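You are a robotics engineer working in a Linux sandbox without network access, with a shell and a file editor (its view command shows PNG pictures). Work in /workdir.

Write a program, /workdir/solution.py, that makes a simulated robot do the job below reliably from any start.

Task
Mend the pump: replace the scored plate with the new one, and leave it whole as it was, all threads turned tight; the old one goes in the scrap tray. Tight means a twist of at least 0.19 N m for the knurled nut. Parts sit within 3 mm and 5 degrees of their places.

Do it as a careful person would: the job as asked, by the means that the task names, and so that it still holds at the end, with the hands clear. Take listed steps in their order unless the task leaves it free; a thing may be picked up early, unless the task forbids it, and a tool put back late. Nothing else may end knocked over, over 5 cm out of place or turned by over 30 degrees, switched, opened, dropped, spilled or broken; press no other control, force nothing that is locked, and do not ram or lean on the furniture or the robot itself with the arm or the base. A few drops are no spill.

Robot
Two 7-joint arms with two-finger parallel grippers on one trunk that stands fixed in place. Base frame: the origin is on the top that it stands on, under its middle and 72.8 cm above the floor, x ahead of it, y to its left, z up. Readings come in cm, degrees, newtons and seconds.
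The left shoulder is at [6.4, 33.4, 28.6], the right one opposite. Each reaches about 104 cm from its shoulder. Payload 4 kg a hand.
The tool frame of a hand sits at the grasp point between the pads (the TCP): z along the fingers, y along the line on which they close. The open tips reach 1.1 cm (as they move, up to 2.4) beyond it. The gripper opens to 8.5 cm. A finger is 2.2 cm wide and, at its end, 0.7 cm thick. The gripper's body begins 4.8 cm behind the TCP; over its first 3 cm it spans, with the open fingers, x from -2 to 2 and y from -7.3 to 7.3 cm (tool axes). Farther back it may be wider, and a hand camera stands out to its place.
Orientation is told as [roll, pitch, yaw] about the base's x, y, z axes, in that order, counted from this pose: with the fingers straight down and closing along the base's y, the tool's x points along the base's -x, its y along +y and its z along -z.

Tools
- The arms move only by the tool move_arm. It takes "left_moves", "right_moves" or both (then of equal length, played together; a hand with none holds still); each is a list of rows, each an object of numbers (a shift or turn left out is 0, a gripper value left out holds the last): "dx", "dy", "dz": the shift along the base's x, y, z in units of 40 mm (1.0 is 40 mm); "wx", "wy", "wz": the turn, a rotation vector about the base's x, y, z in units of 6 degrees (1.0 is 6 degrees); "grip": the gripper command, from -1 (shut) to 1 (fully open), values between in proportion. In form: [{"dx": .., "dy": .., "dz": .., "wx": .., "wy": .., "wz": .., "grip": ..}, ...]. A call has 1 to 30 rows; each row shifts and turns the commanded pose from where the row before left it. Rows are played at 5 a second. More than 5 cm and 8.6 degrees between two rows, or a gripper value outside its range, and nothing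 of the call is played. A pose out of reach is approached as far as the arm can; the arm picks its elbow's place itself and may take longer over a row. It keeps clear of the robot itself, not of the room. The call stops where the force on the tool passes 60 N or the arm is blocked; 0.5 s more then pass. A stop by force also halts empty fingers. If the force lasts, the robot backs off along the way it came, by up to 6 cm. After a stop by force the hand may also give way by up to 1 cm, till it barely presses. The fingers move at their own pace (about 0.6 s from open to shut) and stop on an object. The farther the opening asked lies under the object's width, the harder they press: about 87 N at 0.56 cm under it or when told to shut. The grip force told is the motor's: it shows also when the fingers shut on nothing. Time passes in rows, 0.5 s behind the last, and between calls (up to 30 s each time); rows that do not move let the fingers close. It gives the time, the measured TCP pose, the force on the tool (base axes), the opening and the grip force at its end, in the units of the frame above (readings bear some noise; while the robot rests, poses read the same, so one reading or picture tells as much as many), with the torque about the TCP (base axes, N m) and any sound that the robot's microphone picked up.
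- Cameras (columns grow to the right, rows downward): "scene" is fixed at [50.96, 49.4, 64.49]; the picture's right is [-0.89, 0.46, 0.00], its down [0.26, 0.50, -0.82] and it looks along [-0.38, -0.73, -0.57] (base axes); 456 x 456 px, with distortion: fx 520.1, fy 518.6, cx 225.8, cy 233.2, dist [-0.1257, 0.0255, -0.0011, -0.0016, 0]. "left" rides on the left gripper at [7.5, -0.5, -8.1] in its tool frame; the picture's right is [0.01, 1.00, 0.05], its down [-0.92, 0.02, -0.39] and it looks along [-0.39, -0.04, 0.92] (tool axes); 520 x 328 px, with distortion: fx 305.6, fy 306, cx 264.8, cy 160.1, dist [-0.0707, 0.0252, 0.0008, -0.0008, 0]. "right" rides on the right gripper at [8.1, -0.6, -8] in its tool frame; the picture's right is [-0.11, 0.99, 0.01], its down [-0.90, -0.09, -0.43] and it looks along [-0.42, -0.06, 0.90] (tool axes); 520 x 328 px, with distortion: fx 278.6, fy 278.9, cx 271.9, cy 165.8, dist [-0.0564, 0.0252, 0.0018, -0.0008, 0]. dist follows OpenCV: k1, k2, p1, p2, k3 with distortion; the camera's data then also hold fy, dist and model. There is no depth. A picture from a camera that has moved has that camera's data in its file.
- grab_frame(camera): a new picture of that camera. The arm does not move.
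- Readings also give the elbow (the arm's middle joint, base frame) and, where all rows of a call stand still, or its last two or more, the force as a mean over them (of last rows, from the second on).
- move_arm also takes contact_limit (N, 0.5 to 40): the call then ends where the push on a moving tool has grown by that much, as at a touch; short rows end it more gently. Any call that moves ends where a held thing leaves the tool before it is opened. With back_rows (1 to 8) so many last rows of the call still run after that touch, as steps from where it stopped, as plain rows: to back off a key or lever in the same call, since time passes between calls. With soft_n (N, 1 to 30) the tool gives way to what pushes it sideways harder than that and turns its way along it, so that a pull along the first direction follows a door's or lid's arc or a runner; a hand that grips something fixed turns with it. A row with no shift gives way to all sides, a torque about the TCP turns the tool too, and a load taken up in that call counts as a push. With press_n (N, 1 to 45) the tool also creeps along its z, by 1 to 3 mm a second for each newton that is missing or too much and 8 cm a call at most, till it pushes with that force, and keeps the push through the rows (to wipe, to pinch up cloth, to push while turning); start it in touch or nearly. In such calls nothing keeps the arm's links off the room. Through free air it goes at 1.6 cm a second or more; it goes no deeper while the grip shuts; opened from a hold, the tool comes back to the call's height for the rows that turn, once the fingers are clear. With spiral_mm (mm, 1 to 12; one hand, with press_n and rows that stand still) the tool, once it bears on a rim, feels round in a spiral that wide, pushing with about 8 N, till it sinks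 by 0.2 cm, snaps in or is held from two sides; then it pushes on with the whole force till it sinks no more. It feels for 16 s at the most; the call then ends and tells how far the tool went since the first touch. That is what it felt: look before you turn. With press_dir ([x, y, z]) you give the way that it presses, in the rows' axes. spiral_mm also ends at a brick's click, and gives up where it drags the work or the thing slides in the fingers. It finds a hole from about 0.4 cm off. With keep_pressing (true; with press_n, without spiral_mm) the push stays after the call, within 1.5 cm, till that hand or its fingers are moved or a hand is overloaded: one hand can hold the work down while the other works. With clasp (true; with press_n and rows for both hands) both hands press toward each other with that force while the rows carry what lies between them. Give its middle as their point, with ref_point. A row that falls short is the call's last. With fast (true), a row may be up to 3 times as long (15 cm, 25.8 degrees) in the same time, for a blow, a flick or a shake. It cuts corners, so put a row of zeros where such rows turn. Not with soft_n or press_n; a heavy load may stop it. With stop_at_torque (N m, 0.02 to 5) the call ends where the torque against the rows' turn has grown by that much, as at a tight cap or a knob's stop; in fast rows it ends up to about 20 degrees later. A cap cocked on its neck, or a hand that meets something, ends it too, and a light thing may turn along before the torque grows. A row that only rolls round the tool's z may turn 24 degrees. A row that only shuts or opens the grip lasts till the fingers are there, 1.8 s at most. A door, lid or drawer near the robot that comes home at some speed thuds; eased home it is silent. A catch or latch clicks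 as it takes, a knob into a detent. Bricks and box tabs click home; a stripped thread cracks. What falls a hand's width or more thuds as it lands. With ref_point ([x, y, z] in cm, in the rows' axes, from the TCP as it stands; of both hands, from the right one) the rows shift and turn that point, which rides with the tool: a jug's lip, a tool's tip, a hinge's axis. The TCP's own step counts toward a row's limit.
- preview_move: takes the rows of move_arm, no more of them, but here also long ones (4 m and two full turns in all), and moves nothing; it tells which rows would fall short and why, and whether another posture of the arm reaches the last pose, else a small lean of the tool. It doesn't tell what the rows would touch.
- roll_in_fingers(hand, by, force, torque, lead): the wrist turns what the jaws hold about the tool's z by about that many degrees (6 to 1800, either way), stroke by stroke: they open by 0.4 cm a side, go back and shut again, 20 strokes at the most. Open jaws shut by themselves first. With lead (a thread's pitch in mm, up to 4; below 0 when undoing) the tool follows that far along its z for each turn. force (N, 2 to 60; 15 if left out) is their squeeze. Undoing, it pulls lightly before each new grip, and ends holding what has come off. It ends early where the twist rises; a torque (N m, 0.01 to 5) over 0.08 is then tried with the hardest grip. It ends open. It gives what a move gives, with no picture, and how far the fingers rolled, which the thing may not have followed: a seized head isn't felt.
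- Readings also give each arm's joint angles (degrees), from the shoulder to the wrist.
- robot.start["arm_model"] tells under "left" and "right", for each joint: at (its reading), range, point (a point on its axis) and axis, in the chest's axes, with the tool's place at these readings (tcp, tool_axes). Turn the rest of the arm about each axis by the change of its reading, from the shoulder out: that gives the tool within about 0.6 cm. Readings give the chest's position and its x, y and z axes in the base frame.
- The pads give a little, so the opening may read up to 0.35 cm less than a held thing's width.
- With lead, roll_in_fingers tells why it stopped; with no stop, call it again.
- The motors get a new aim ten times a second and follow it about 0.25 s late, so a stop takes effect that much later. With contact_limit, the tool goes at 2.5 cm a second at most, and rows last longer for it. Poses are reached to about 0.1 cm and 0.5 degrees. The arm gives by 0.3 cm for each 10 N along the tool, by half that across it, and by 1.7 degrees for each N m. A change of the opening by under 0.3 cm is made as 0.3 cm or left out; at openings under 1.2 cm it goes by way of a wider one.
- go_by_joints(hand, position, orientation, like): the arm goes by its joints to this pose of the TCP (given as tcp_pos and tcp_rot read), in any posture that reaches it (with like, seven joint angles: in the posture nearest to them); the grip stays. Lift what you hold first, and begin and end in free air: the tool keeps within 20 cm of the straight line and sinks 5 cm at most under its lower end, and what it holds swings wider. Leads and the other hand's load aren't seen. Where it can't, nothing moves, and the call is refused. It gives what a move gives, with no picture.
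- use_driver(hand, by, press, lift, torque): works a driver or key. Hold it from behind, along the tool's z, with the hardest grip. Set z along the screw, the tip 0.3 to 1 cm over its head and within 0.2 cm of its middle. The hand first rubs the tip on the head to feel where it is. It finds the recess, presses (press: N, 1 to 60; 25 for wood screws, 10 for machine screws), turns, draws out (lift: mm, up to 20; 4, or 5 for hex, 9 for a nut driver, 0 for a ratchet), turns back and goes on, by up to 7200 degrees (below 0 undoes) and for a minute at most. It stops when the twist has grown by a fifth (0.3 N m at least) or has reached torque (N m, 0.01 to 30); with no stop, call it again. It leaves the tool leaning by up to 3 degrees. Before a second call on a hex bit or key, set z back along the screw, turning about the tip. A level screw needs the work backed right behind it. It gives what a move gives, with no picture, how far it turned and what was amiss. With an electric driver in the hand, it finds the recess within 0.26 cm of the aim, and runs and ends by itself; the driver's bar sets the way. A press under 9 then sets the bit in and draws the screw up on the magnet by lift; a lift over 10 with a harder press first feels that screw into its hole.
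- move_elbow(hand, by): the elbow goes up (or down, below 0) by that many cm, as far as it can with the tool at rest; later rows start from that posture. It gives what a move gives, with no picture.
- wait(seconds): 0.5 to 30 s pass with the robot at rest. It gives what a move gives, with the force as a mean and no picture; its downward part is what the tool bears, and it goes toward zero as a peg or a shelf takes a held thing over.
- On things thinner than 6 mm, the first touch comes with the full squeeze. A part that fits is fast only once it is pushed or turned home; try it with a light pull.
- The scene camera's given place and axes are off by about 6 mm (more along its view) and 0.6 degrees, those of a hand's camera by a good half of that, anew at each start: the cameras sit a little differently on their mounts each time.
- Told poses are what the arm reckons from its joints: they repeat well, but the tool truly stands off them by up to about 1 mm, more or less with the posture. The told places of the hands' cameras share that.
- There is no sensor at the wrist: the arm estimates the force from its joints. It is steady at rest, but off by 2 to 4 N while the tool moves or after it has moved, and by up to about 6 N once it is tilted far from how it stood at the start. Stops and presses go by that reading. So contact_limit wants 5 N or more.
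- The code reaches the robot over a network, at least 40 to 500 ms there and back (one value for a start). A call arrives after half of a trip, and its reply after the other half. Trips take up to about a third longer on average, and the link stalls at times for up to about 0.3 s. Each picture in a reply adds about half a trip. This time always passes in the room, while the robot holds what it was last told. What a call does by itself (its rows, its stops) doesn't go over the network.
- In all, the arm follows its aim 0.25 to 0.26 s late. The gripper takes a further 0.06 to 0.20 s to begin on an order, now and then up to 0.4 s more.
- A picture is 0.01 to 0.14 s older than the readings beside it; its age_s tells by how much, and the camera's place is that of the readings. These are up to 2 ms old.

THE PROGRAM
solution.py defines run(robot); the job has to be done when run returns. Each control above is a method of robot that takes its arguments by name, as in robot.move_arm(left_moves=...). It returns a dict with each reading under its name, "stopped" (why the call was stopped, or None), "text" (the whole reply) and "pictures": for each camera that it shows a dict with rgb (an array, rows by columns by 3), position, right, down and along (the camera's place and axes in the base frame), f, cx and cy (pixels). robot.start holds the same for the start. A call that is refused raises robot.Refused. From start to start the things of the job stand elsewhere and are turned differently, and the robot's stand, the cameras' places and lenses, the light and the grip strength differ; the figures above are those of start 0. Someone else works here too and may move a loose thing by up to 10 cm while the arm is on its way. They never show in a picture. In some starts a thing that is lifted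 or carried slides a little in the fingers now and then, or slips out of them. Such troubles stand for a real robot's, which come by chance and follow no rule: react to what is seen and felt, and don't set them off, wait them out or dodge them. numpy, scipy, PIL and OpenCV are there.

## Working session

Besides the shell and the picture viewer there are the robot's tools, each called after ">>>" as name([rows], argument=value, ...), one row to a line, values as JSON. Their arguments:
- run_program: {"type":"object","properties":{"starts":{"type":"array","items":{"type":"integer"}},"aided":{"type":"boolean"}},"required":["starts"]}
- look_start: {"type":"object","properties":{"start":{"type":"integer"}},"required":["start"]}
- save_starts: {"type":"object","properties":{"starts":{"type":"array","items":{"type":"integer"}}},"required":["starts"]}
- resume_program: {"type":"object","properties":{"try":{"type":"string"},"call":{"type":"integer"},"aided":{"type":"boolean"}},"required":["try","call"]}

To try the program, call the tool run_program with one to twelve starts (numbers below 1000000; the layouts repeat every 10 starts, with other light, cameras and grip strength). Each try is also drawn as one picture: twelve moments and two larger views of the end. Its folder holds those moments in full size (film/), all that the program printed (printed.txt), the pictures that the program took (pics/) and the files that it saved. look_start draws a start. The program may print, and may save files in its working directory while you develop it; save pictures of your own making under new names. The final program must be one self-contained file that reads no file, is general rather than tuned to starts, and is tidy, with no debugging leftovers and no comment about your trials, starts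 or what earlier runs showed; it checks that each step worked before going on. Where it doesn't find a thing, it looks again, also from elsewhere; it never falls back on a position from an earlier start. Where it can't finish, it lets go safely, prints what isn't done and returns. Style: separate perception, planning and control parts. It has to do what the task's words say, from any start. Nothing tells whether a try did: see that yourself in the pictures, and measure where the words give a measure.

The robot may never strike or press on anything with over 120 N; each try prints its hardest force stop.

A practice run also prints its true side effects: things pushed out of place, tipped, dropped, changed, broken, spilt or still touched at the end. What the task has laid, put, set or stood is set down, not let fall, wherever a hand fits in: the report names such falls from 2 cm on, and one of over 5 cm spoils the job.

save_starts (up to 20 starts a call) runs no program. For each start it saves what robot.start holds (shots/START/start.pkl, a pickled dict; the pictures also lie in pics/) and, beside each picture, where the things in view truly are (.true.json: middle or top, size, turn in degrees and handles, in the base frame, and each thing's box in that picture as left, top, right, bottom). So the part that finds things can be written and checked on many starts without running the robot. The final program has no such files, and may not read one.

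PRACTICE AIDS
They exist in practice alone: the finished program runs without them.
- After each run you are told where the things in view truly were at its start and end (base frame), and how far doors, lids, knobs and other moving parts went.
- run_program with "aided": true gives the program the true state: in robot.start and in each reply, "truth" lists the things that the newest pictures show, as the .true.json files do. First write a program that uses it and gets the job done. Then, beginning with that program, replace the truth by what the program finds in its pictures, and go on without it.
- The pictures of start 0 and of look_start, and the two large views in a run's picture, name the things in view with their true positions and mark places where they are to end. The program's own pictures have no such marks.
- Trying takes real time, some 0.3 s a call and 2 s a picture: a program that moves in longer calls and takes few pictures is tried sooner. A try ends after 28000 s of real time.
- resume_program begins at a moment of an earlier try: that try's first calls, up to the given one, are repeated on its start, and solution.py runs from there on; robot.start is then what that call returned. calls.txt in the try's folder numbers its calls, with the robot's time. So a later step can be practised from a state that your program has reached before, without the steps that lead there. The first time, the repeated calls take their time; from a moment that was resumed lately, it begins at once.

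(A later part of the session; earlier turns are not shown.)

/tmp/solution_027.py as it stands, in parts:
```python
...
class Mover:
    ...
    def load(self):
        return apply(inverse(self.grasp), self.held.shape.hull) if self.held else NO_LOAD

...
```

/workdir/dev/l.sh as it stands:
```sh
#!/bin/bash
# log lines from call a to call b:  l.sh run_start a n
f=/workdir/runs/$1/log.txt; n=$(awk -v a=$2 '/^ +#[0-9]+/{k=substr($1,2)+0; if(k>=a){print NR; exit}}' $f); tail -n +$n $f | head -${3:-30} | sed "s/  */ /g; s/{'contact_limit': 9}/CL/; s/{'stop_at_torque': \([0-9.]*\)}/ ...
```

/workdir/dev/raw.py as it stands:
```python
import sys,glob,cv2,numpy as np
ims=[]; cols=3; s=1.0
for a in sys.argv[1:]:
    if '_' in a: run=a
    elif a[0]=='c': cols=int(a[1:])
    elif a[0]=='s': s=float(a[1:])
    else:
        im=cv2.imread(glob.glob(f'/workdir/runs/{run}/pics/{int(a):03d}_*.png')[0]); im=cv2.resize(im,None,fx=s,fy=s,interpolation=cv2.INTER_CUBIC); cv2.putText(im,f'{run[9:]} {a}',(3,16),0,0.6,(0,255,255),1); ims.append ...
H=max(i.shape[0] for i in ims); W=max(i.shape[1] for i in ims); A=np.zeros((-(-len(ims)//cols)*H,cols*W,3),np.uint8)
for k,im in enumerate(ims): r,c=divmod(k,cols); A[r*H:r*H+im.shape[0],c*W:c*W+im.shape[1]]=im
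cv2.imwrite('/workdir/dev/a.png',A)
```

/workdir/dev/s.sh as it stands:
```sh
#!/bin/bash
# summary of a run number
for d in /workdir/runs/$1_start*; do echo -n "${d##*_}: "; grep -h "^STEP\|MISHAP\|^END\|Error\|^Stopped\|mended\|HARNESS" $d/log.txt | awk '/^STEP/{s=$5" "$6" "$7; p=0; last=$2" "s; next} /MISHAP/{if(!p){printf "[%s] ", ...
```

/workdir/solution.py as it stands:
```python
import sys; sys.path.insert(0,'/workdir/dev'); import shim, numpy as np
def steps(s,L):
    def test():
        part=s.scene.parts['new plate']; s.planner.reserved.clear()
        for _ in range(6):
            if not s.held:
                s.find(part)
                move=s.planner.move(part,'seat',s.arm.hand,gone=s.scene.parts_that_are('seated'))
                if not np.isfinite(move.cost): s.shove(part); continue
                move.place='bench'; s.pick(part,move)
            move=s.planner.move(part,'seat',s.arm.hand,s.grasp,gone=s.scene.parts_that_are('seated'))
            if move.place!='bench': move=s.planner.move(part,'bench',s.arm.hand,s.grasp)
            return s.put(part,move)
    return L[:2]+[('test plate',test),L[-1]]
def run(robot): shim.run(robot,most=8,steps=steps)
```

>>> run_program(starts=[248,278,283,286,272,243,288,298,293,285,281], aided=true)

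```text
start 248: the program ran to its end; ended at 345 s after 153 calls; force stops 0; side effects: gp rest hangs over the edge; picture: runs/030_start248/film.png
truly, at the start (base frame, cm): new plate middle [10.6, 3.9, 1.1], turned 99.0 degrees; gear case middle [21.5, -22.6, 4.4], turned 100.0 degrees; idler gear middle [21.3, -21.1, 5.3], turned 118.0 degrees; seal plate middle [21.5, -22.6, 5.5], turned 100.0 degrees; pump cover middle [21.5, -22.6, 6.4], turned 100.0 degrees; shaft coupling middle [21.8, -24.0, 8.6], turned 100.0 degrees; knurled nut middle [22.6, -28.4, 7.9], turned 70.0 degrees; knurled nut middle [20.5, -16.8, 8.0], turned 102.0 degrees; scored plate middle [21.5, -22.6, 3.3], turned 100.0 degrees; scrap tray top [18.8, -56.5, -0.2], turned 83.0 degrees; scrap tray middle [18.8, -56.5, 1.3], turned 83.0 degrees; pump base middle [21.5, -22.6, 3.9], turned 100.0 degrees
truly, at the end (base frame, cm): new plate middle [24.0, -1.0, -0.3], turned -112.0 degrees; gear case middle [21.5, -22.6, 4.4], turned 100.0 degrees; idler gear middle [21.3, -21.1, 5.3], turned 118.0 degrees; seal plate middle [21.5, -22.6, 5.5], turned 100.0 degrees; pump cover middle [21.5, -22.6, 6.4], turned 100.0 degrees; shaft coupling middle [21.8, -24.0, 8.6], turned 100.0 degrees; knurled nut middle [22.6, -28.4, 7.9], turned 70.0 degrees; knurled nut middle [20.5, -16.8, 8.0], turned 102.0 degrees; scored plate middle [21.5, -22.6, 3.3], turned 100.0 degrees; scrap tray top [18.8, -56.5, -0.2], turned 83.0 degrees

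start 278: the program ran to its end; ended at 284 s after 139 calls; force stops 0; side effects: none; picture: runs/030_start278/film.png
truly, at the start (base frame, cm): new plate middle [10.4, 3.7, -0.3], turned 95.0 degrees; gear case middle [21.5, -22.6, 4.4], turned 100.0 degrees; idler gear middle [21.3, -21.1, 5.3], turned 118.0 degrees; pump cover middle [21.5, -22.6, 6.4], turned 100.0 degrees; shaft coupling middle [21.8, -24.1, 8.6], turned 100.0 degrees; knurled nut middle [22.6, -28.4, 7.9], turned 70.0 degrees; knurled nut middle [20.5, -16.8, 8.0], turned 102.0 degrees; scrap tray middle [18.8, -56.5, 1.3], turned 83.0 degrees
truly, at the end (base frame, cm): new plate middle [21.9, 19.0, -0.3], turned 130.0 degrees; gear case middle [21.5, -22.6, 4.4], turned 100.0 degrees; idler gear middle [21.3, -21.1, 5.3], turned 118.0 degrees; pump cover middle [21.5, -22.6, 6.4], turned 100.0 degrees; shaft coupling middle [21.8, -24.1, 8.6], turned 100.0 degrees; knurled nut middle [22.6, -28.4, 7.9], turned 70.0 degrees; knurled nut middle [20.5, -16.8, 8.0], turned 102.0 degrees

start 283: the program ran to its end; ended at 301 s after 141 calls; force stops 0; side effects: none; picture: runs/030_start283/film.png
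truly, at the start (base frame, cm): new plate middle [5.4, 12.9, 0.0], turned -142.0 degrees; gear case middle [22.5, 35.7, 4.5], turned -139.0 degrees; idler gear middle [21.5, 34.8, 5.3], turned -121.0 degrees; seal plate middle [22.5, 35.7, 5.5], turned -139.0 degrees; pump cover middle [22.5, 35.7, 6.4], turned -139.0 degrees; shaft coupling middle [23.6, 36.6, 8.5], turned -139.0 degrees; knurled nut middle [26.8, 39.4, 7.7], turned -139.0 degrees; knurled nut middle [18.2, 32.0, 7.8], turned 84.0 degrees; scored plate middle [22.5, 35.7, 3.4], turned -139.0 degrees; scrap tray top [43.4, 62.0, 0.1], turned -110.0 degrees; pump leaflet middle [46.0, 16.5, 13.9], turned -148.0 degrees; scrap tray middle [43.4, 62.0, 1.4], turned -110.0 degrees
truly, at the end (base frame, cm): new plate middle [16.0, 1.1, 0.0], turned -82.0 degrees; gear case middle [22.5, 35.7, 4.5], turned -139.0 degrees; idler gear middle [21.5, 34.8, 5.3], turned -121.0 degrees; seal plate middle [22.5, 35.7, 5.5], turned -139.0 degrees; pump cover middle [22.5, 35.7, 6.4], turned -139.0 degrees; shaft coupling middle [23.6, 36.6, 8.5], turned -139.0 degrees; knurled nut middle [26.8, 39.4, 7.7], turned -139.0 degrees; knurled nut middle [18.2, 32.0, 7.8], turned 84.0 degrees; scored plate middle [22.5, 35.7, 3.4], turned -139.0 degrees; scrap tray top [43.4, 62.0, 0.1], turned -110.0 degrees; pump leaflet middle [46.0, 16.5, 13.9], turned -148.0 degrees

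start 286: the program ran to its end; ended at 253 s after 126 calls; force stops 0; side effects: none; picture: runs/030_start286/film.png
truly, at the start (base frame, cm): new plate middle [20.2, -44.6, 1.7], turned -81.0 degrees; gear case middle [11.2, -17.5, 4.8], turned -83.0 degrees; seal plate middle [11.2, -17.5, 5.9], turned -83.0 degrees; pump cover middle [11.2, -17.5, 6.7], turned -83.0 degrees; shaft coupling middle [11.1, -16.1, 8.9], turned -83.0 degrees; knurled nut middle [10.6, -11.8, 8.1], turned -83.0 degrees; knurled nut middle [11.9, -23.2, 8.2], turned 125.0 degrees; scored plate middle [11.2, -17.5, 3.7], turned -83.0 degrees; scrap tray top [17.1, 8.7, 0.3], turned -103.0 degrees; pump leaflet middle [47.5, -25.4, 13.9], turned -85.0 degrees; plate rest middle [19.4, -47.8, 0.8], turned -140.0 degrees
truly, at the end (base frame, cm): new plate middle [26.0, -33.0, 0.3], turned -51.0 degrees; gear case middle [11.2, -17.5, 4.8], turned -83.0 degrees; idler gear middle [11.4, -18.9, 5.6], turned -65.0 degrees; seal plate middle [11.2, -17.5, 5.9], turned -83.0 degrees; pump cover middle [11.2, -17.5, 6.7], turned -83.0 degrees; shaft coupling middle [11.1, -16.1, 8.9], turned -83.0 degrees; knurled nut middle [10.6, -11.8, 8.1], turned -83.0 degrees; knurled nut middle [11.9, -23.2, 8.2], turned 125.0 degrees; scored plate middle [11.2, -17.5, 3.7], turned -83.0 degrees; scrap tray top [17.1, 8.7, 0.3], turned -103.0 degrees; pump leaflet middle [47.5, -25.4, 13.9], turned -85.0 degrees

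start 272: the program ran to its end; ended at 294 s after 128 calls; force stops 0; side effects: none; picture: runs/030_start272/film.png
truly, at the start (base frame, cm): new plate middle [39.9, -49.8, 0.9], turned -53.0 degrees; gear case middle [18.0, -31.3, 4.1], turned -52.0 degrees; idler gear middle [18.9, -32.4, 4.9], turned -34.0 degrees; seal plate middle [18.0, -31.3, 5.1], turned -52.0 degrees; pump cover middle [18.0, -31.3, 6.0], turned -52.0 degrees; shaft coupling middle [17.2, -30.2, 8.1], turned -52.0 degrees; knurled nut middle [14.6, -26.9, 7.3], turned -52.0 degrees; knurled nut middle [21.4, -35.7, 7.4], turned 108.0 degrees; scored plate middle [18.0, -31.3, 3.1], turned -52.0 degrees; scrap tray top [14.6, 4.2, -0.2], turned -48.0 degrees; pump leaflet middle [50.2, -18.2, 12.4], turned -60.0 degrees; plate rest middle [36.7, -42.9, 0.2], turned -102.0 degrees; pump base middle [18.0, -31.3, 3.6], turned -52.0 degrees
truly, at the end (base frame, cm): new plate middle [32.0, -27.0, -0.3], turned -23.0 degrees; gear case middle [18.0, -31.3, 4.1], turned -52.0 degrees; idler gear middle [18.9, -32.4, 4.9], turned -34.0 degrees; seal plate middle [18.0, -31.3, 5.1], turned -52.0 degrees; pump cover middle [18.0, -31.3, 6.0], turned -52.0 degrees; shaft coupling middle [17.2, -30.2, 8.1], turned -52.0 degrees; knurled nut middle [14.6, -26.9, 7.3], turned -52.0 degrees; knurled nut middle [21.4, -35.7, 7.4], turned 108.0 degrees; scored plate middle [18.0, -31.3, 3.1], turned -52.0 degrees; scrap tray top [14.6, 4.2, -0.2], turned -48.0 degrees; plate rest middle [36.7, -42.9, 0.2], turned -102.0 degrees

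start 243: the program ran to its end; ended at 274 s after 126 calls; force stops 0; side effects: none; picture: runs/030_start243/film.png
truly, at the start (base frame, cm): new plate middle [5.4, 12.8, 0.3], turned -142.0 degrees; gear case middle [22.5, 35.7, 4.5], turned -139.0 degrees; seal plate middle [22.5, 35.7, 5.5], turned -139.0 degrees; pump cover middle [22.5, 35.7, 6.4], turned -139.0 degrees; shaft coupling middle [23.6, 36.6, 8.5], turned -139.0 degrees; knurled nut middle [26.8, 39.4, 7.7], turned -139.0 degrees; knurled nut middle [18.2, 32.0, 7.8], turned 84.0 degrees; scored plate middle [22.5, 35.7, 3.4], turned -139.0 degrees; scrap tray top [43.4, 62.0, 0.1], turned -110.0 degrees; scrap tray middle [43.4, 62.0, 1.4], turned -110.0 degrees; pump leaflet middle [46.0, 16.5, 13.9], turned -148.0 degrees; pump base middle [22.5, 35.7, 4.0], turned -139.0 degrees
truly, at the end (base frame, cm): new plate middle [14.0, -3.0, 0.0], turned -82.0 degrees; gear case middle [22.5, 35.7, 4.5], turned -139.0 degrees; seal plate middle [22.5, 35.7, 5.5], turned -139.0 degrees; pump cover middle [22.5, 35.7, 6.4], turned -139.0 degrees; shaft coupling middle [23.6, 36.6, 8.5], turned -139.0 degrees; knurled nut middle [26.8, 39.4, 7.7], turned -139.0 degrees; knurled nut middle [18.2, 32.0, 7.8], turned 84.0 degrees; scored plate middle [22.5, 35.7, 3.4], turned -139.0 degrees; scrap tray top [43.4, 62.0, 0.1], turned -110.0 degrees; pump leaflet middle [46.0, 16.5, 13.9], turned -148.0 degrees

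start 288: the program ran to its end; ended at 247 s after 110 calls; force stops 0; side effects: gp rest was pushed out of place; picture: runs/030_start288/film.png
truly, at the start (base frame, cm): new plate middle [10.6, 3.9, 0.0], turned 99.0 degrees; gear case middle [21.5, -22.6, 4.4], turned 100.0 degrees; seal plate middle [21.5, -22.6, 5.5], turned 100.0 degrees; pump cover middle [21.5, -22.6, 6.4], turned 100.0 degrees; shaft coupling middle [21.8, -24.1, 8.6], turned 100.0 degrees; knurled nut middle [22.6, -28.4, 7.9], turned 70.0 degrees; knurled nut middle [20.5, -16.8, 8.0], turned 102.0 degrees; scored plate middle [21.5, -22.6, 3.3], turned 100.0 degrees; scrap tray top [18.8, -56.5, -0.2], turned 83.0 degrees; scrap tray middle [18.8, -56.5, 1.3], turned 83.0 degrees
truly, at the end (base frame, cm): new plate middle [28.0, -1.0, -0.3], turned 84.0 degrees; gear case middle [21.5, -22.6, 4.4], turned 100.0 degrees; seal plate middle [21.5, -22.6, 5.5], turned 100.0 degrees; pump cover middle [21.5, -22.6, 6.4], turned 100.0 degrees; shaft coupling middle [21.8, -24.1, 8.6], turned 100.0 degrees; knurled nut middle [22.6, -28.4, 7.9], turned 70.0 degrees; knurled nut middle [20.5, -16.8, 8.0], turned 102.0 degrees; scored plate middle [21.5, -22.6, 3.3], turned 100.0 degrees; scrap tray top [18.8, -56.5, -0.2], turned 83.0 degrees

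start 298: the program ran to its end; ended at 283 s after 125 calls; force stops 0; side effects: none; picture: runs/030_start298/film.png
truly, at the start (base frame, cm): new plate middle [10.5, 3.9, 0.0], turned 99.0 degrees; gear case middle [21.5, -22.6, 4.4], turned 100.0 degrees; idler gear middle [21.3, -21.1, 5.3], turned 118.0 degrees; pump cover middle [21.5, -22.6, 6.4], turned 100.0 degrees; shaft coupling middle [21.8, -24.0, 8.6], turned 100.0 degrees; knurled nut middle [22.6, -28.4, 7.9], turned 70.0 degrees; knurled nut middle [20.5, -16.8, 8.0], turned 102.0 degrees; scrap tray middle [18.8, -56.5, 1.3], turned 83.0 degrees; pump base middle [21.5, -22.6, 3.9], turned 100.0 degrees
truly, at the end (base frame, cm): new plate middle [12.0, 19.0, -0.3], turned -6.0 degrees; gear case middle [21.5, -22.6, 4.4], turned 100.0 degrees; idler gear middle [21.3, -21.1, 5.3], turned 118.0 degrees; seal plate middle [21.5, -22.6, 5.5], turned 100.0 degrees; pump cover middle [21.5, -22.6, 6.4], turned 100.0 degrees; shaft coupling middle [21.8, -24.0, 8.6], turned 100.0 degrees; knurled nut middle [22.6, -28.4, 7.9], turned 70.0 degrees; knurled nut middle [20.5, -16.8, 8.0], turned 102.0 degrees; scored plate middle [21.5, -22.6, 3.3], turned 100.0 degrees; scrap tray top [18.8, -56.5, -0.2], turned 83.0 degrees

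start 293: the simulator could not run this start; take another

start 285: the program ran to its end; ended at 309 s after 143 calls; force stops 0; side effects: none; picture: runs/030_start285/film.png
truly, at the start (base frame, cm): new plate middle [8.7, 16.0, 0.0], turned 74.0 degrees; gear case middle [10.9, -12.4, 4.4], turned 85.0 degrees; idler gear middle [11.1, -11.0, 5.2], turned 103.0 degrees; pump cover middle [10.9, -12.4, 6.2], turned 85.0 degrees; shaft coupling middle [10.8, -13.8, 8.3], turned 85.0 degrees; knurled nut middle [10.5, -18.0, 7.7], turned -93.0 degrees; knurled nut middle [11.4, -6.8, 7.5], turned 85.0 degrees; scrap tray top [20.9, -40.1, 0.0], turned 86.0 degrees; scrap tray middle [20.9, -40.1, 1.3], turned 86.0 degrees
truly, at the end (base frame, cm): new plate middle [17.9, 11.0, 0.0], turned 74.0 degrees; gear case middle [10.9, -12.4, 4.4], turned 85.0 degrees; idler gear middle [11.1, -11.0, 5.2], turned 103.0 degrees; seal plate middle [10.9, -12.4, 5.4], turned 85.0 degrees; pump cover middle [10.9, -12.4, 6.2], turned 85.0 degrees; shaft coupling middle [10.8, -13.8, 8.3], turned 85.0 degrees; knurled nut middle [10.5, -18.0, 7.7], turned -93.0 degrees; knurled nut middle [11.4, -6.8, 7.5], turned 85.0 degrees; scored plate middle [10.9, -12.4, 3.3], turned 85.0 degrees; scrap tray top [20.9, -40.1, 0.0], turned 86.0 degrees

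start 281: the program ran to its end; ended at 199 s after 95 calls; force stops 0; side effects: none; picture: runs/030_start281/film.png
truly, at the start (base frame, cm): new plate middle [9.9, 15.8, 0.5], turned 101.0 degrees; gear case middle [21.8, -10.3, 4.0], turned 102.0 degrees; seal plate middle [21.8, -10.3, 5.1], turned 102.0 degrees; pump cover middle [21.8, -10.3, 5.9], turned 102.0 degrees; shaft coupling middle [22.1, -11.7, 8.0], turned 102.0 degrees; knurled nut middle [23.0, -15.8, 7.4], turned -57.0 degrees; knurled nut middle [20.6, -4.8, 7.4], turned 8.0 degrees; scored plate middle [21.8, -10.3, 2.9], turned 102.0 degrees; scrap tray top [22.0, -34.8, -0.4], turned 90.0 degrees; scrap tray middle [22.0, -34.8, 1.0], turned 90.0 degrees; pump base middle [21.8, -10.3, 3.5], turned 102.0 degrees
truly, at the end (base frame, cm): new plate middle [22.1, 11.0, -0.5], turned 101.0 degrees; gear case middle [21.8, -10.3, 4.0], turned 102.0 degrees; seal plate middle [21.8, -10.3, 5.1], turned 102.0 degrees; pump cover middle [21.8, -10.3, 5.9], turned 102.0 degrees; shaft coupling middle [22.1, -11.7, 8.0], turned 102.0 degrees; knurled nut middle [23.0, -15.8, 7.4], turned -57.0 degrees; knurled nut middle [20.6, -4.8, 7.4], turned 8.0 degrees; scored plate middle [21.8, -10.3, 2.9], turned 102.0 degrees; scrap tray top [22.0, -34.8, -0.4], turned 90.0 degrees
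```

```bash
cd /workdir && cp /tmp/solution_027.py solution.py; bash dev/s.sh 030 | cut -c1-330; cat > dev/restmove.py <<'E'
import sys,glob,json,numpy as np
for run in sorted(glob.glob(f'runs/{sys.argv[1]}_start*')):
    last=None; o=''
    for f in sorted(glob.glob(run+'/pics/*.true.json'),key=lambda f:int(f.split('/')[-1].split('_')[0])):
        r=[t for t in json.load(open(f)) or [] if t['name']=='plate rest']; n=int(f.split('/')[-1].split('_')[0])
        if not r: continue
        r=r[0]
        if last and (np.linalg.norm(np.subtract(r['centre'],last[1]['centre']))>0.25 or abs((r['yaw']-last[1]['yaw']+180)%360-180)>3): o+=f" {last[0]}-{n} {np.subtract(r['centre'],last[1]['centre']).round(1)} {r['yaw']-last[1]['yaw']:.0f}deg t{r['tilt']}"
        last=n,r
    print(run[-3:],o)
E
python dev/restmove.py 030; for s in 248 288; do sed -n '/STEP.*test plate/,$p' runs/030_start$s/log.txt | grep -v "^ *#" | grep -v look_at | sed 's/^ *//' | cut -c1-150; done
```

```text
start243:  The pump is mended. last #124 withdraw   | END t=274 real=342
start248: [test  ]  #119 a part slipped out of the fingers; The pump is mended. last #151 withdraw   | END t=345 real=373
start272:  The pump is mended. last #126 withdraw   | END t=294 real=343
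start278: [test  ]  #109 a part slipped out of the fingers; The pump is mended. last #137 withdraw   | END t=284 real=364
start281:  The pump is mended. last #93 withdraw   | END t=199 real=252
start283:  The pump is mended. last #139 withdraw   | END t=301 real=343
start285: [test  ]  #113 a part slipped out of the fingers; The pump is mended. last #141 withdraw   | END t=309 real=356
start286:  The pump is mended. last #124 withdraw   | END t=253 real=295
start288:  The pump is mended. last #108 withdraw   | END t=246 real=318
start298:  The pump is mended. last #123 withdraw   | END t=282 real=356
243 
248  144-156 [23.6 -1.9  0. ] 61deg t0
272 
278 
281 
283 
285 
286 
288  95-109 [-0.9 -8.8  0. ] 1deg t0
298 
```

```bash
cd /workdir && for s in 248 288 278 285; do echo == $s; sed -n '/STEP.*test/,$p' runs/030_start$s/log.txt | grep -v "^ *#" | grep -v "look_at\|^Trying\|recover\| put \| pick \|find \|withdraw\|spot_pump" | sed 's/^ *//; s/new plate//; s/ERR.*yaw//' | cut -c1-110; done; python dev/raw.py s0.6 c4 030_start248 $(ls runs/030_start248/pics | grep png | cut -d_ -f1 | awk '$1>105' | head -5) 030_start288 $(ls runs/030_start288/pics | grep png | cut -d_ -f1 | awk '$1>90' | head -3)
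```

```text
== 248
STEP #73 t=176 real=196,313MB test
098_left.png locate  1 22 | 0.83 (10.72,3.93,0.85 h99.2 t22.4)  0.2 truetilt 23 3s
plan move  seat Move(280,right,bench,(24.10,1.02,0.19 h99.2 t18.0)) 1.2s
calibrate
134_right.png match_pump 0.62 (21.81,-22.12,-0.73 h100.0 t0.2) 0.8s
134_right.png match_pump 0.69 (21.45,-22.08,-0.60 h100.0 t0.2) 0.7s
134_right.png match_pump 0.65 (21.12,-22.32,-0.58 h100.0 t0.3) 0.8s
134_right.png match_pump 0.63 (21.25,-23.04,-0.60 h100.0 t0.2) 0.8s
134_right.png match_pump 0.69 (21.69,-23.07,-0.42 h100.0 t0.4) 0.8s
134_right.png match_pump 0.69 (21.99,-22.83,-0.57 h100.1 t0.2) 0.8s
calib [ 0.13 -0.42 -0.28] [ 0.02  0.03 -0.21] (21.55,-22.58,-0.56 h100.2 t0.0) 1.0
close_on  (1.76,-0.50,1.62 h108.9 t149.5)
139_right.png spot  True 0.72/0.72/0.72x1 loose (10.69,3.90,0.85 h99.6 t22.5)   0.6 truetilt 23 0.0s
144_right.png spot  True 0.77/0.77/0.77x1 loose (10.69,3.92,0.82 h99.7 t22.8)   0.7 truetilt 23 0.0s
MISHAP #119 a part slipped out of the fingers
159_right.png locate  1 22 | 0.76 (11.10,4.34,-0.56 h127.7 t0.0)  23.0 truetilt 0 3s
plan move  seat Move(164,right,bench,(24.00,-1.00,-0.56 h-112.3 t0.0)) 0.2s
close_on  (-3.90,0.00,2.44 h-0.0 t150.0)
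164_right.png spot  True 0.88/0.88/0.88x1 loose (11.08,4.35,-0.56 h127.6 t0.1)   -0.4 truetilt 0 0.0s
169_right.png spot  True 0.86/0.86/0.86x1 loose (11.05,4.34,-0.57 h127.6 t0.2)   -0.4 truetilt 0 0.0s
176_right.png spot_held  True 0.83/0.84/0.21x13 held (11.09,4.36,3.87 h127.4 t0.3)   0.4 truetilt 0 0.1s
plan move  seat Move(100,right,bench,(24.00,-1.00,-0.56 h-112.6 t0.0)) 0.2s
set_down  Move(100,right,bench,(24.00,-1.00,-0.56 h-112.6 t0.0))
179_right.png spot_held  True 0.81/0.81/0.22x13 held (23.95,-0.95,0.91 h-112.4 t0.4)   -0.4 truetilt 0 0.1s
183_right.png spot  True 0.90/0.90/0.90x1 loose (24.00,-0.97,-0.59 h-112.4 t0.1)   -0.4 truetilt 0 0.0s
The pump is mended.
END t=345 real=373
== 288
STEP #67 t=154 real=174,314MB test
090_left.png locate  1 22 | 0.71 (10.49,3.85,-0.53 h98.8 t0.0)  -0.2 truetilt 4 2s
plan move  seat Move(inf,None,None,None) 0.1s
shove 
plan shove  left Move(-53,left,None,(9.41,-6.09,-0.53 h98.8 t0.0)) 0.4s
095_left.png spot  True 0.52/0.88/0.40x6 loose (10.60,3.92,-0.28 h98.9 t4.5)   -0.1 truetilt 4 0.1s
109_left.png locate  1 22 | 0.84 (9.62,-6.02,-0.32 h98.6 t5.6)  80.9 truetilt 6 | 0.20 (16.71,-5.37,-0.54 h87.
plan move  seat Move(16,left,seat,(21.52,-22.60,2.99 h100.3 t0.0)) 0.0s
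close_on  (-0.16,0.00,2.26 h-0.0 t175.0)
114_left.png spot  True 0.87/0.87/0.87x1 loose (9.63,-5.97,-0.33 h98.6 t5.5)   0.6 truetilt 6 0.0s
120_left.png spot  True 0.88/0.88/0.88x1 loose (9.62,-5.96,-0.33 h98.6 t5.4)   0.6 truetilt 6 0.0s
127_left.png spot_held  True 0.83/0.84/0.31x13 held (9.68,-5.88,11.68 h98.7 t5.4)   0.7 truetilt 6 0.1s
plan move  seat Move(2,left,seat,(21.52,-22.60,2.99 h100.3 t0.0)) 0.0s
plan move  bench Move(13,left,bench,(28.00,-1.00,-0.54 h83.7 t0.0)) 0.0s
set_down  Move(13,left,bench,(28.00,-1.00,-0.54 h83.7 t0.0))
130_left.png spot_held  True 0.87/0.87/0.39x13 held (28.02,-1.06,0.96 h83.9 t0.4)   -0.1 truetilt 1 0.1s
134_left.png spot  True 0.91/0.91/0.91x1 loose (27.97,-0.99,-0.59 h83.9 t0.2)   -0.1 truetilt 0 0.0s
The pump is mended.
END t=246 real=318
== 278
STEP #75 t=159 real=171,314MB test
099_left.png locate  1 22 | 0.68 (10.49,3.75,-0.55 h95.2 t0.0)  -4.9 truetilt 0 2s
plan move  seat Move(inf,None,None,None) 0.1s
shove 
plan shove  left Move(-48,left,None,(9.53,14.21,-0.55 h95.2 t0.0)) 0.4s
104_left.png spot  True 0.80/0.80/0.80x1 loose (10.48,3.67,-0.56 h95.4 t0.4)   0.4 truetilt 0 0.0s
118_left.png locate  1 22 | 0.79 (7.97,13.23,-0.55 h105.1 t0.0)  74.5 truetilt 0 | 0.22 (17.42,3.52,-0.55 h90.
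plan move  seat Move(20,left,seat,(21.56,-22.62,2.98 h100.0 t0.0)) 0.0s
close_on  (-0.46,0.00,2.39 h-0.0 t165.0)
123_left.png spot  True 0.88/0.88/0.88x1 loose (7.86,13.17,-0.55 h105.2 t0.2)   0.2 truetilt 0 0.0s
127_left.png spot  True 0.88/0.88/0.88x1 loose (7.86,13.20,-0.57 h105.2 t0.3)   0.2 truetilt 0 0.0s
133_left.png spot_held  True 0.84/0.84/0.37x13 held (7.81,13.20,4.60 h105.4 t0.3)   0.4 truetilt 0 0.1s
plan move  seat Move(4,left,seat,(21.56,-22.62,2.98 h100.0 t0.0)) 0.0s
plan move  bench Move(13,left,bench,(22.00,17.00,-0.55 h165.4 t0.0)) 0.1s
set_down  Move(13,left,bench,(22.00,17.00,-0.55 h165.4 t0.0))
MISHAP #109 a part slipped out of the fingers
145_left.png locate  1 22 | 0.68 (12.78,15.65,0.26 h-65.0 t6.1)  -0.4 truetilt 6 | 0.36 (15.43,9.14,0.02 h113.
plan move  seat Move(34,left,seat,(21.58,-22.64,2.98 h99.9 t0.0)) 0.0s
close_on  (-0.61,0.00,2.42 h-0.0 t160.0)
150_left.png spot  True 0.86/0.86/0.86x1 loose (12.69,15.65,0.22 h115.0 t6.2)   -0.0 truetilt 6 0.0s
155_left.png spot  True 0.84/0.84/0.84x1 loose (12.66,15.68,0.17 h114.9 t6.0)   -0.1 truetilt 6 0.0s
158_left.png spot_held  True 0.81/0.81/0.37x13 held (12.61,15.65,2.16 h115.0 t5.9)   -0.0 truetilt 6 0.1s
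plan move  seat Move(6,left,seat,(21.58,-22.64,2.98 h99.9 t0.0)) 0.0s
plan move  bench Move(12,left,bench,(22.00,19.00,-0.55 h130.0 t0.0)) 0.1s
set_down  Move(12,left,bench,(22.00,19.00,-0.55 h130.0 t0.0))
162_left.png spot_held  True 0.83/0.83/0.35x13 held (22.04,18.99,0.93 h130.2 t0.1)   0.2 truetilt 0 0.1s
166_left.png spot  True 0.90/0.90/0.90x1 loose (21.96,18.96,-0.57 h130.1 t0.2)   0.1 truetilt 0 0.0s
The pump is mended.
END t=284 real=364
== 285
STEP #67 t=160 real=190,313MB test
090_left.png locate  1 22 | 0.80 (8.74,16.01,-0.34 h73.9 t0.0)  -51.3 truetilt 0 2s
plan move  seat Move(51,right,seat,(10.93,-12.41,3.00 h85.2 t0.0)) 0.0s
calibrate
127_right.png match_pump 0.70 (11.30,-12.48,-1.07 h85.0 t0.4) 0.8s
127_right.png match_pump 0.70 (11.25,-12.17,-1.06 h84.9 t0.5) 0.8s
127_right.png match_pump 0.69 (11.12,-12.22,-1.08 h85.0 t0.2) 0.8s
127_right.png match_pump 0.67 (10.52,-12.40,-0.97 h84.9 t0.2) 0.8s
127_right.png match_pump 0.73 (10.55,-12.74,-1.01 h85.0 t0.5) 0.7s
127_right.png match_pump 0.67 (10.84,-12.83,-0.96 h85.0 t0.3) 0.8s
calib [ 0.2   0.48 -0.54] [-0.12  0.19  0.11] (10.97,-12.37,-0.33 h84.9 t0.0) 1.0
close_on  (-0.68,0.00,2.37 h180.0 t170.0)
132_right.png spot  True 0.87/0.87/0.87x1 loose (8.78,16.07,-0.35 h73.6 t0.2)   -0.4 truetilt 0 0.0s
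137_right.png spot  True 0.85/0.85/0.85x1 loose (8.78,16.06,-0.33 h73.7 t0.1)   -0.3 truetilt 0 0.0s
MISHAP #113 a part slipped out of the fingers
150_right.png locate  1 22 | 0.79 (9.10,15.90,-0.33 h73.4 t0.0)  -42.0 truetilt 0 2s
plan move  seat Move(24,right,seat,(10.96,-12.35,3.01 h85.0 t0.0)) 0.0s
close_on  (-0.68,0.00,2.37 h180.0 t170.0)
155_right.png spot  True 0.86/0.86/0.86x1 loose (9.12,15.92,-0.33 h73.4 t0.1)   -0.6 truetilt 0 0.0s
158_right.png spot  True 0.85/0.85/0.85x1 loose (9.13,15.91,-0.33 h73.4 t0.2)   -0.6 truetilt 0 0.0s
162_right.png spot_held  True 0.85/0.85/0.34x13 held (9.09,15.87,1.87 h73.3 t0.1)   -0.7 truetilt 0 0.1s
plan move  seat Move(9,right,seat,(10.96,-12.35,3.01 h85.0 t0.0)) 0.0s
plan move  bench Move(10,right,bench,(18.00,11.00,-0.33 h73.3 t0.0)) 0.0s
set_down  Move(10,right,bench,(18.00,11.00,-0.33 h73.3 t0.0))
166_right.png spot_held  True 0.85/0.85/0.38x13 held (18.04,11.01,1.17 h73.3 t0.3)   -0.7 truetilt 0 0.1s
170_right.png spot  True 0.85/0.85/0.85x1 loose (17.92,10.97,-0.35 h73.3 t0.2)   -0.7 truetilt 0 0.0s
The pump is mended.
END t=309 real=356
```

View /workdir/dev/a.png

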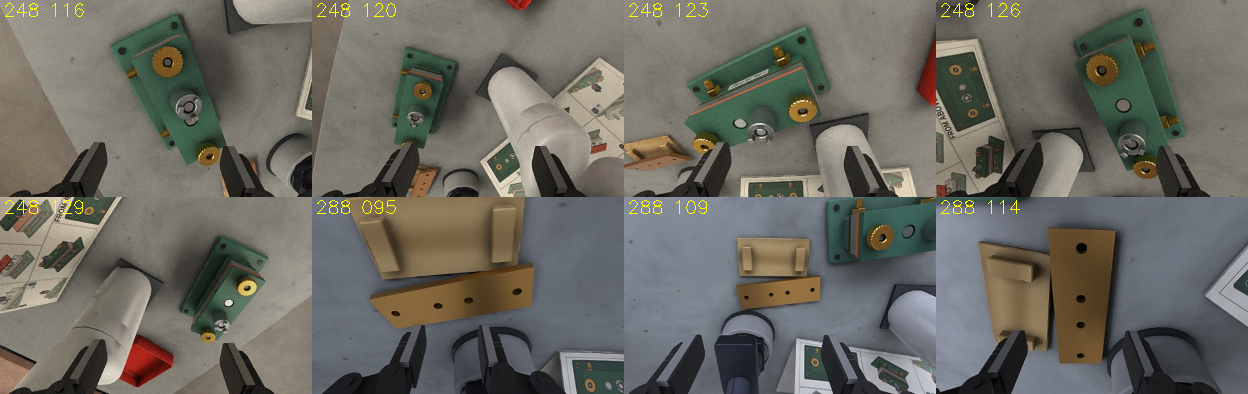

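```bash
cd /workdir && bash dev/l.sh 030_start248 114 8 130; bash dev/l.sh 030_start285 110 5 130; python dev/raw.py s0.7 c3 030_start248 139 144 159
```

```text
 #114 264.1 r 2 [10.21 5.65 13.27] [5 -28.3 -83.1] F [-1 1 0] Mz -0.36 w 5.8 0.1 q [90 42 0 86 8 80 4] 
 #115 269.6 r 23 CL [10.22 5.62 2.49] [5 -28.3 -83 ] F [-2 0 -0] Mz -0.31 w 5.8 0.0 q [90 52 0 89 9 66 2] 
 144 spot new plate True 0.77/0.77/0.77x1 loose (10.69,3.92,0.82 h99.7 t22.8) ERR [-0.03 0.02 0.02] yaw 0.7 tt 23 0.0s
 #117 271.2 r 2 [10.26 5.75 2.41] [5 -28.3 -83.1] F [-2 0 -1] Mz -0.28 w 5.8 0.1 q [90 52 0 89 9 66 2] 
 #118 272.7 r 2 [10.26 5.77 2.37] [5 -28.2 -83.6] F [-1 -0 -1] Mz -0.4 w 4.81 38.0 q [90 53 0 89 9 66 2] 
 #119 276.4 r 30 CL [10.26 5.76 8.42] [5.2 -28.7 -83.6] F [-2 0 -2] Mz -0.21 w 4.24 0.3 q [90 47 0 88 9 74 3] STOP stopped in row 
MISHAP #119 a part slipped out of the fingers
Trying anew, as a part slipped out of the fingers.
 #110 250.7 r 9 CL [8.64 15.41 2.03] [0 -10.3 -106.3] F [2 1 0] Mz 0.23 w 6.99 0.0 q [102 53 29 87 -29 58 11] 
 137 spot new plate True 0.85/0.85/0.85x1 loose (8.78,16.06,-0.33 h73.7 t0.1) ERR [0.08 0.06 -0.03] yaw -0.3 tt 0 0.0s
 #112 253.1 r 2 [8.62 15.44 2.07] [0 -10.3 -106.3] F [2 1 2] Mz 0.18 w 4.56 24.3 q [102 53 29 87 -29 58 11] 
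 #113 255.3 r 7 CL [8.63 15.46 4.1 ] [-0.1 -10.2 -106.3] F [1 1 -1] Mz -0.09 w 4.08 0.1 q [102 51 30 87 -28 60 10] STOP stopped in
MISHAP #113 a part slipped out of the fingers
```

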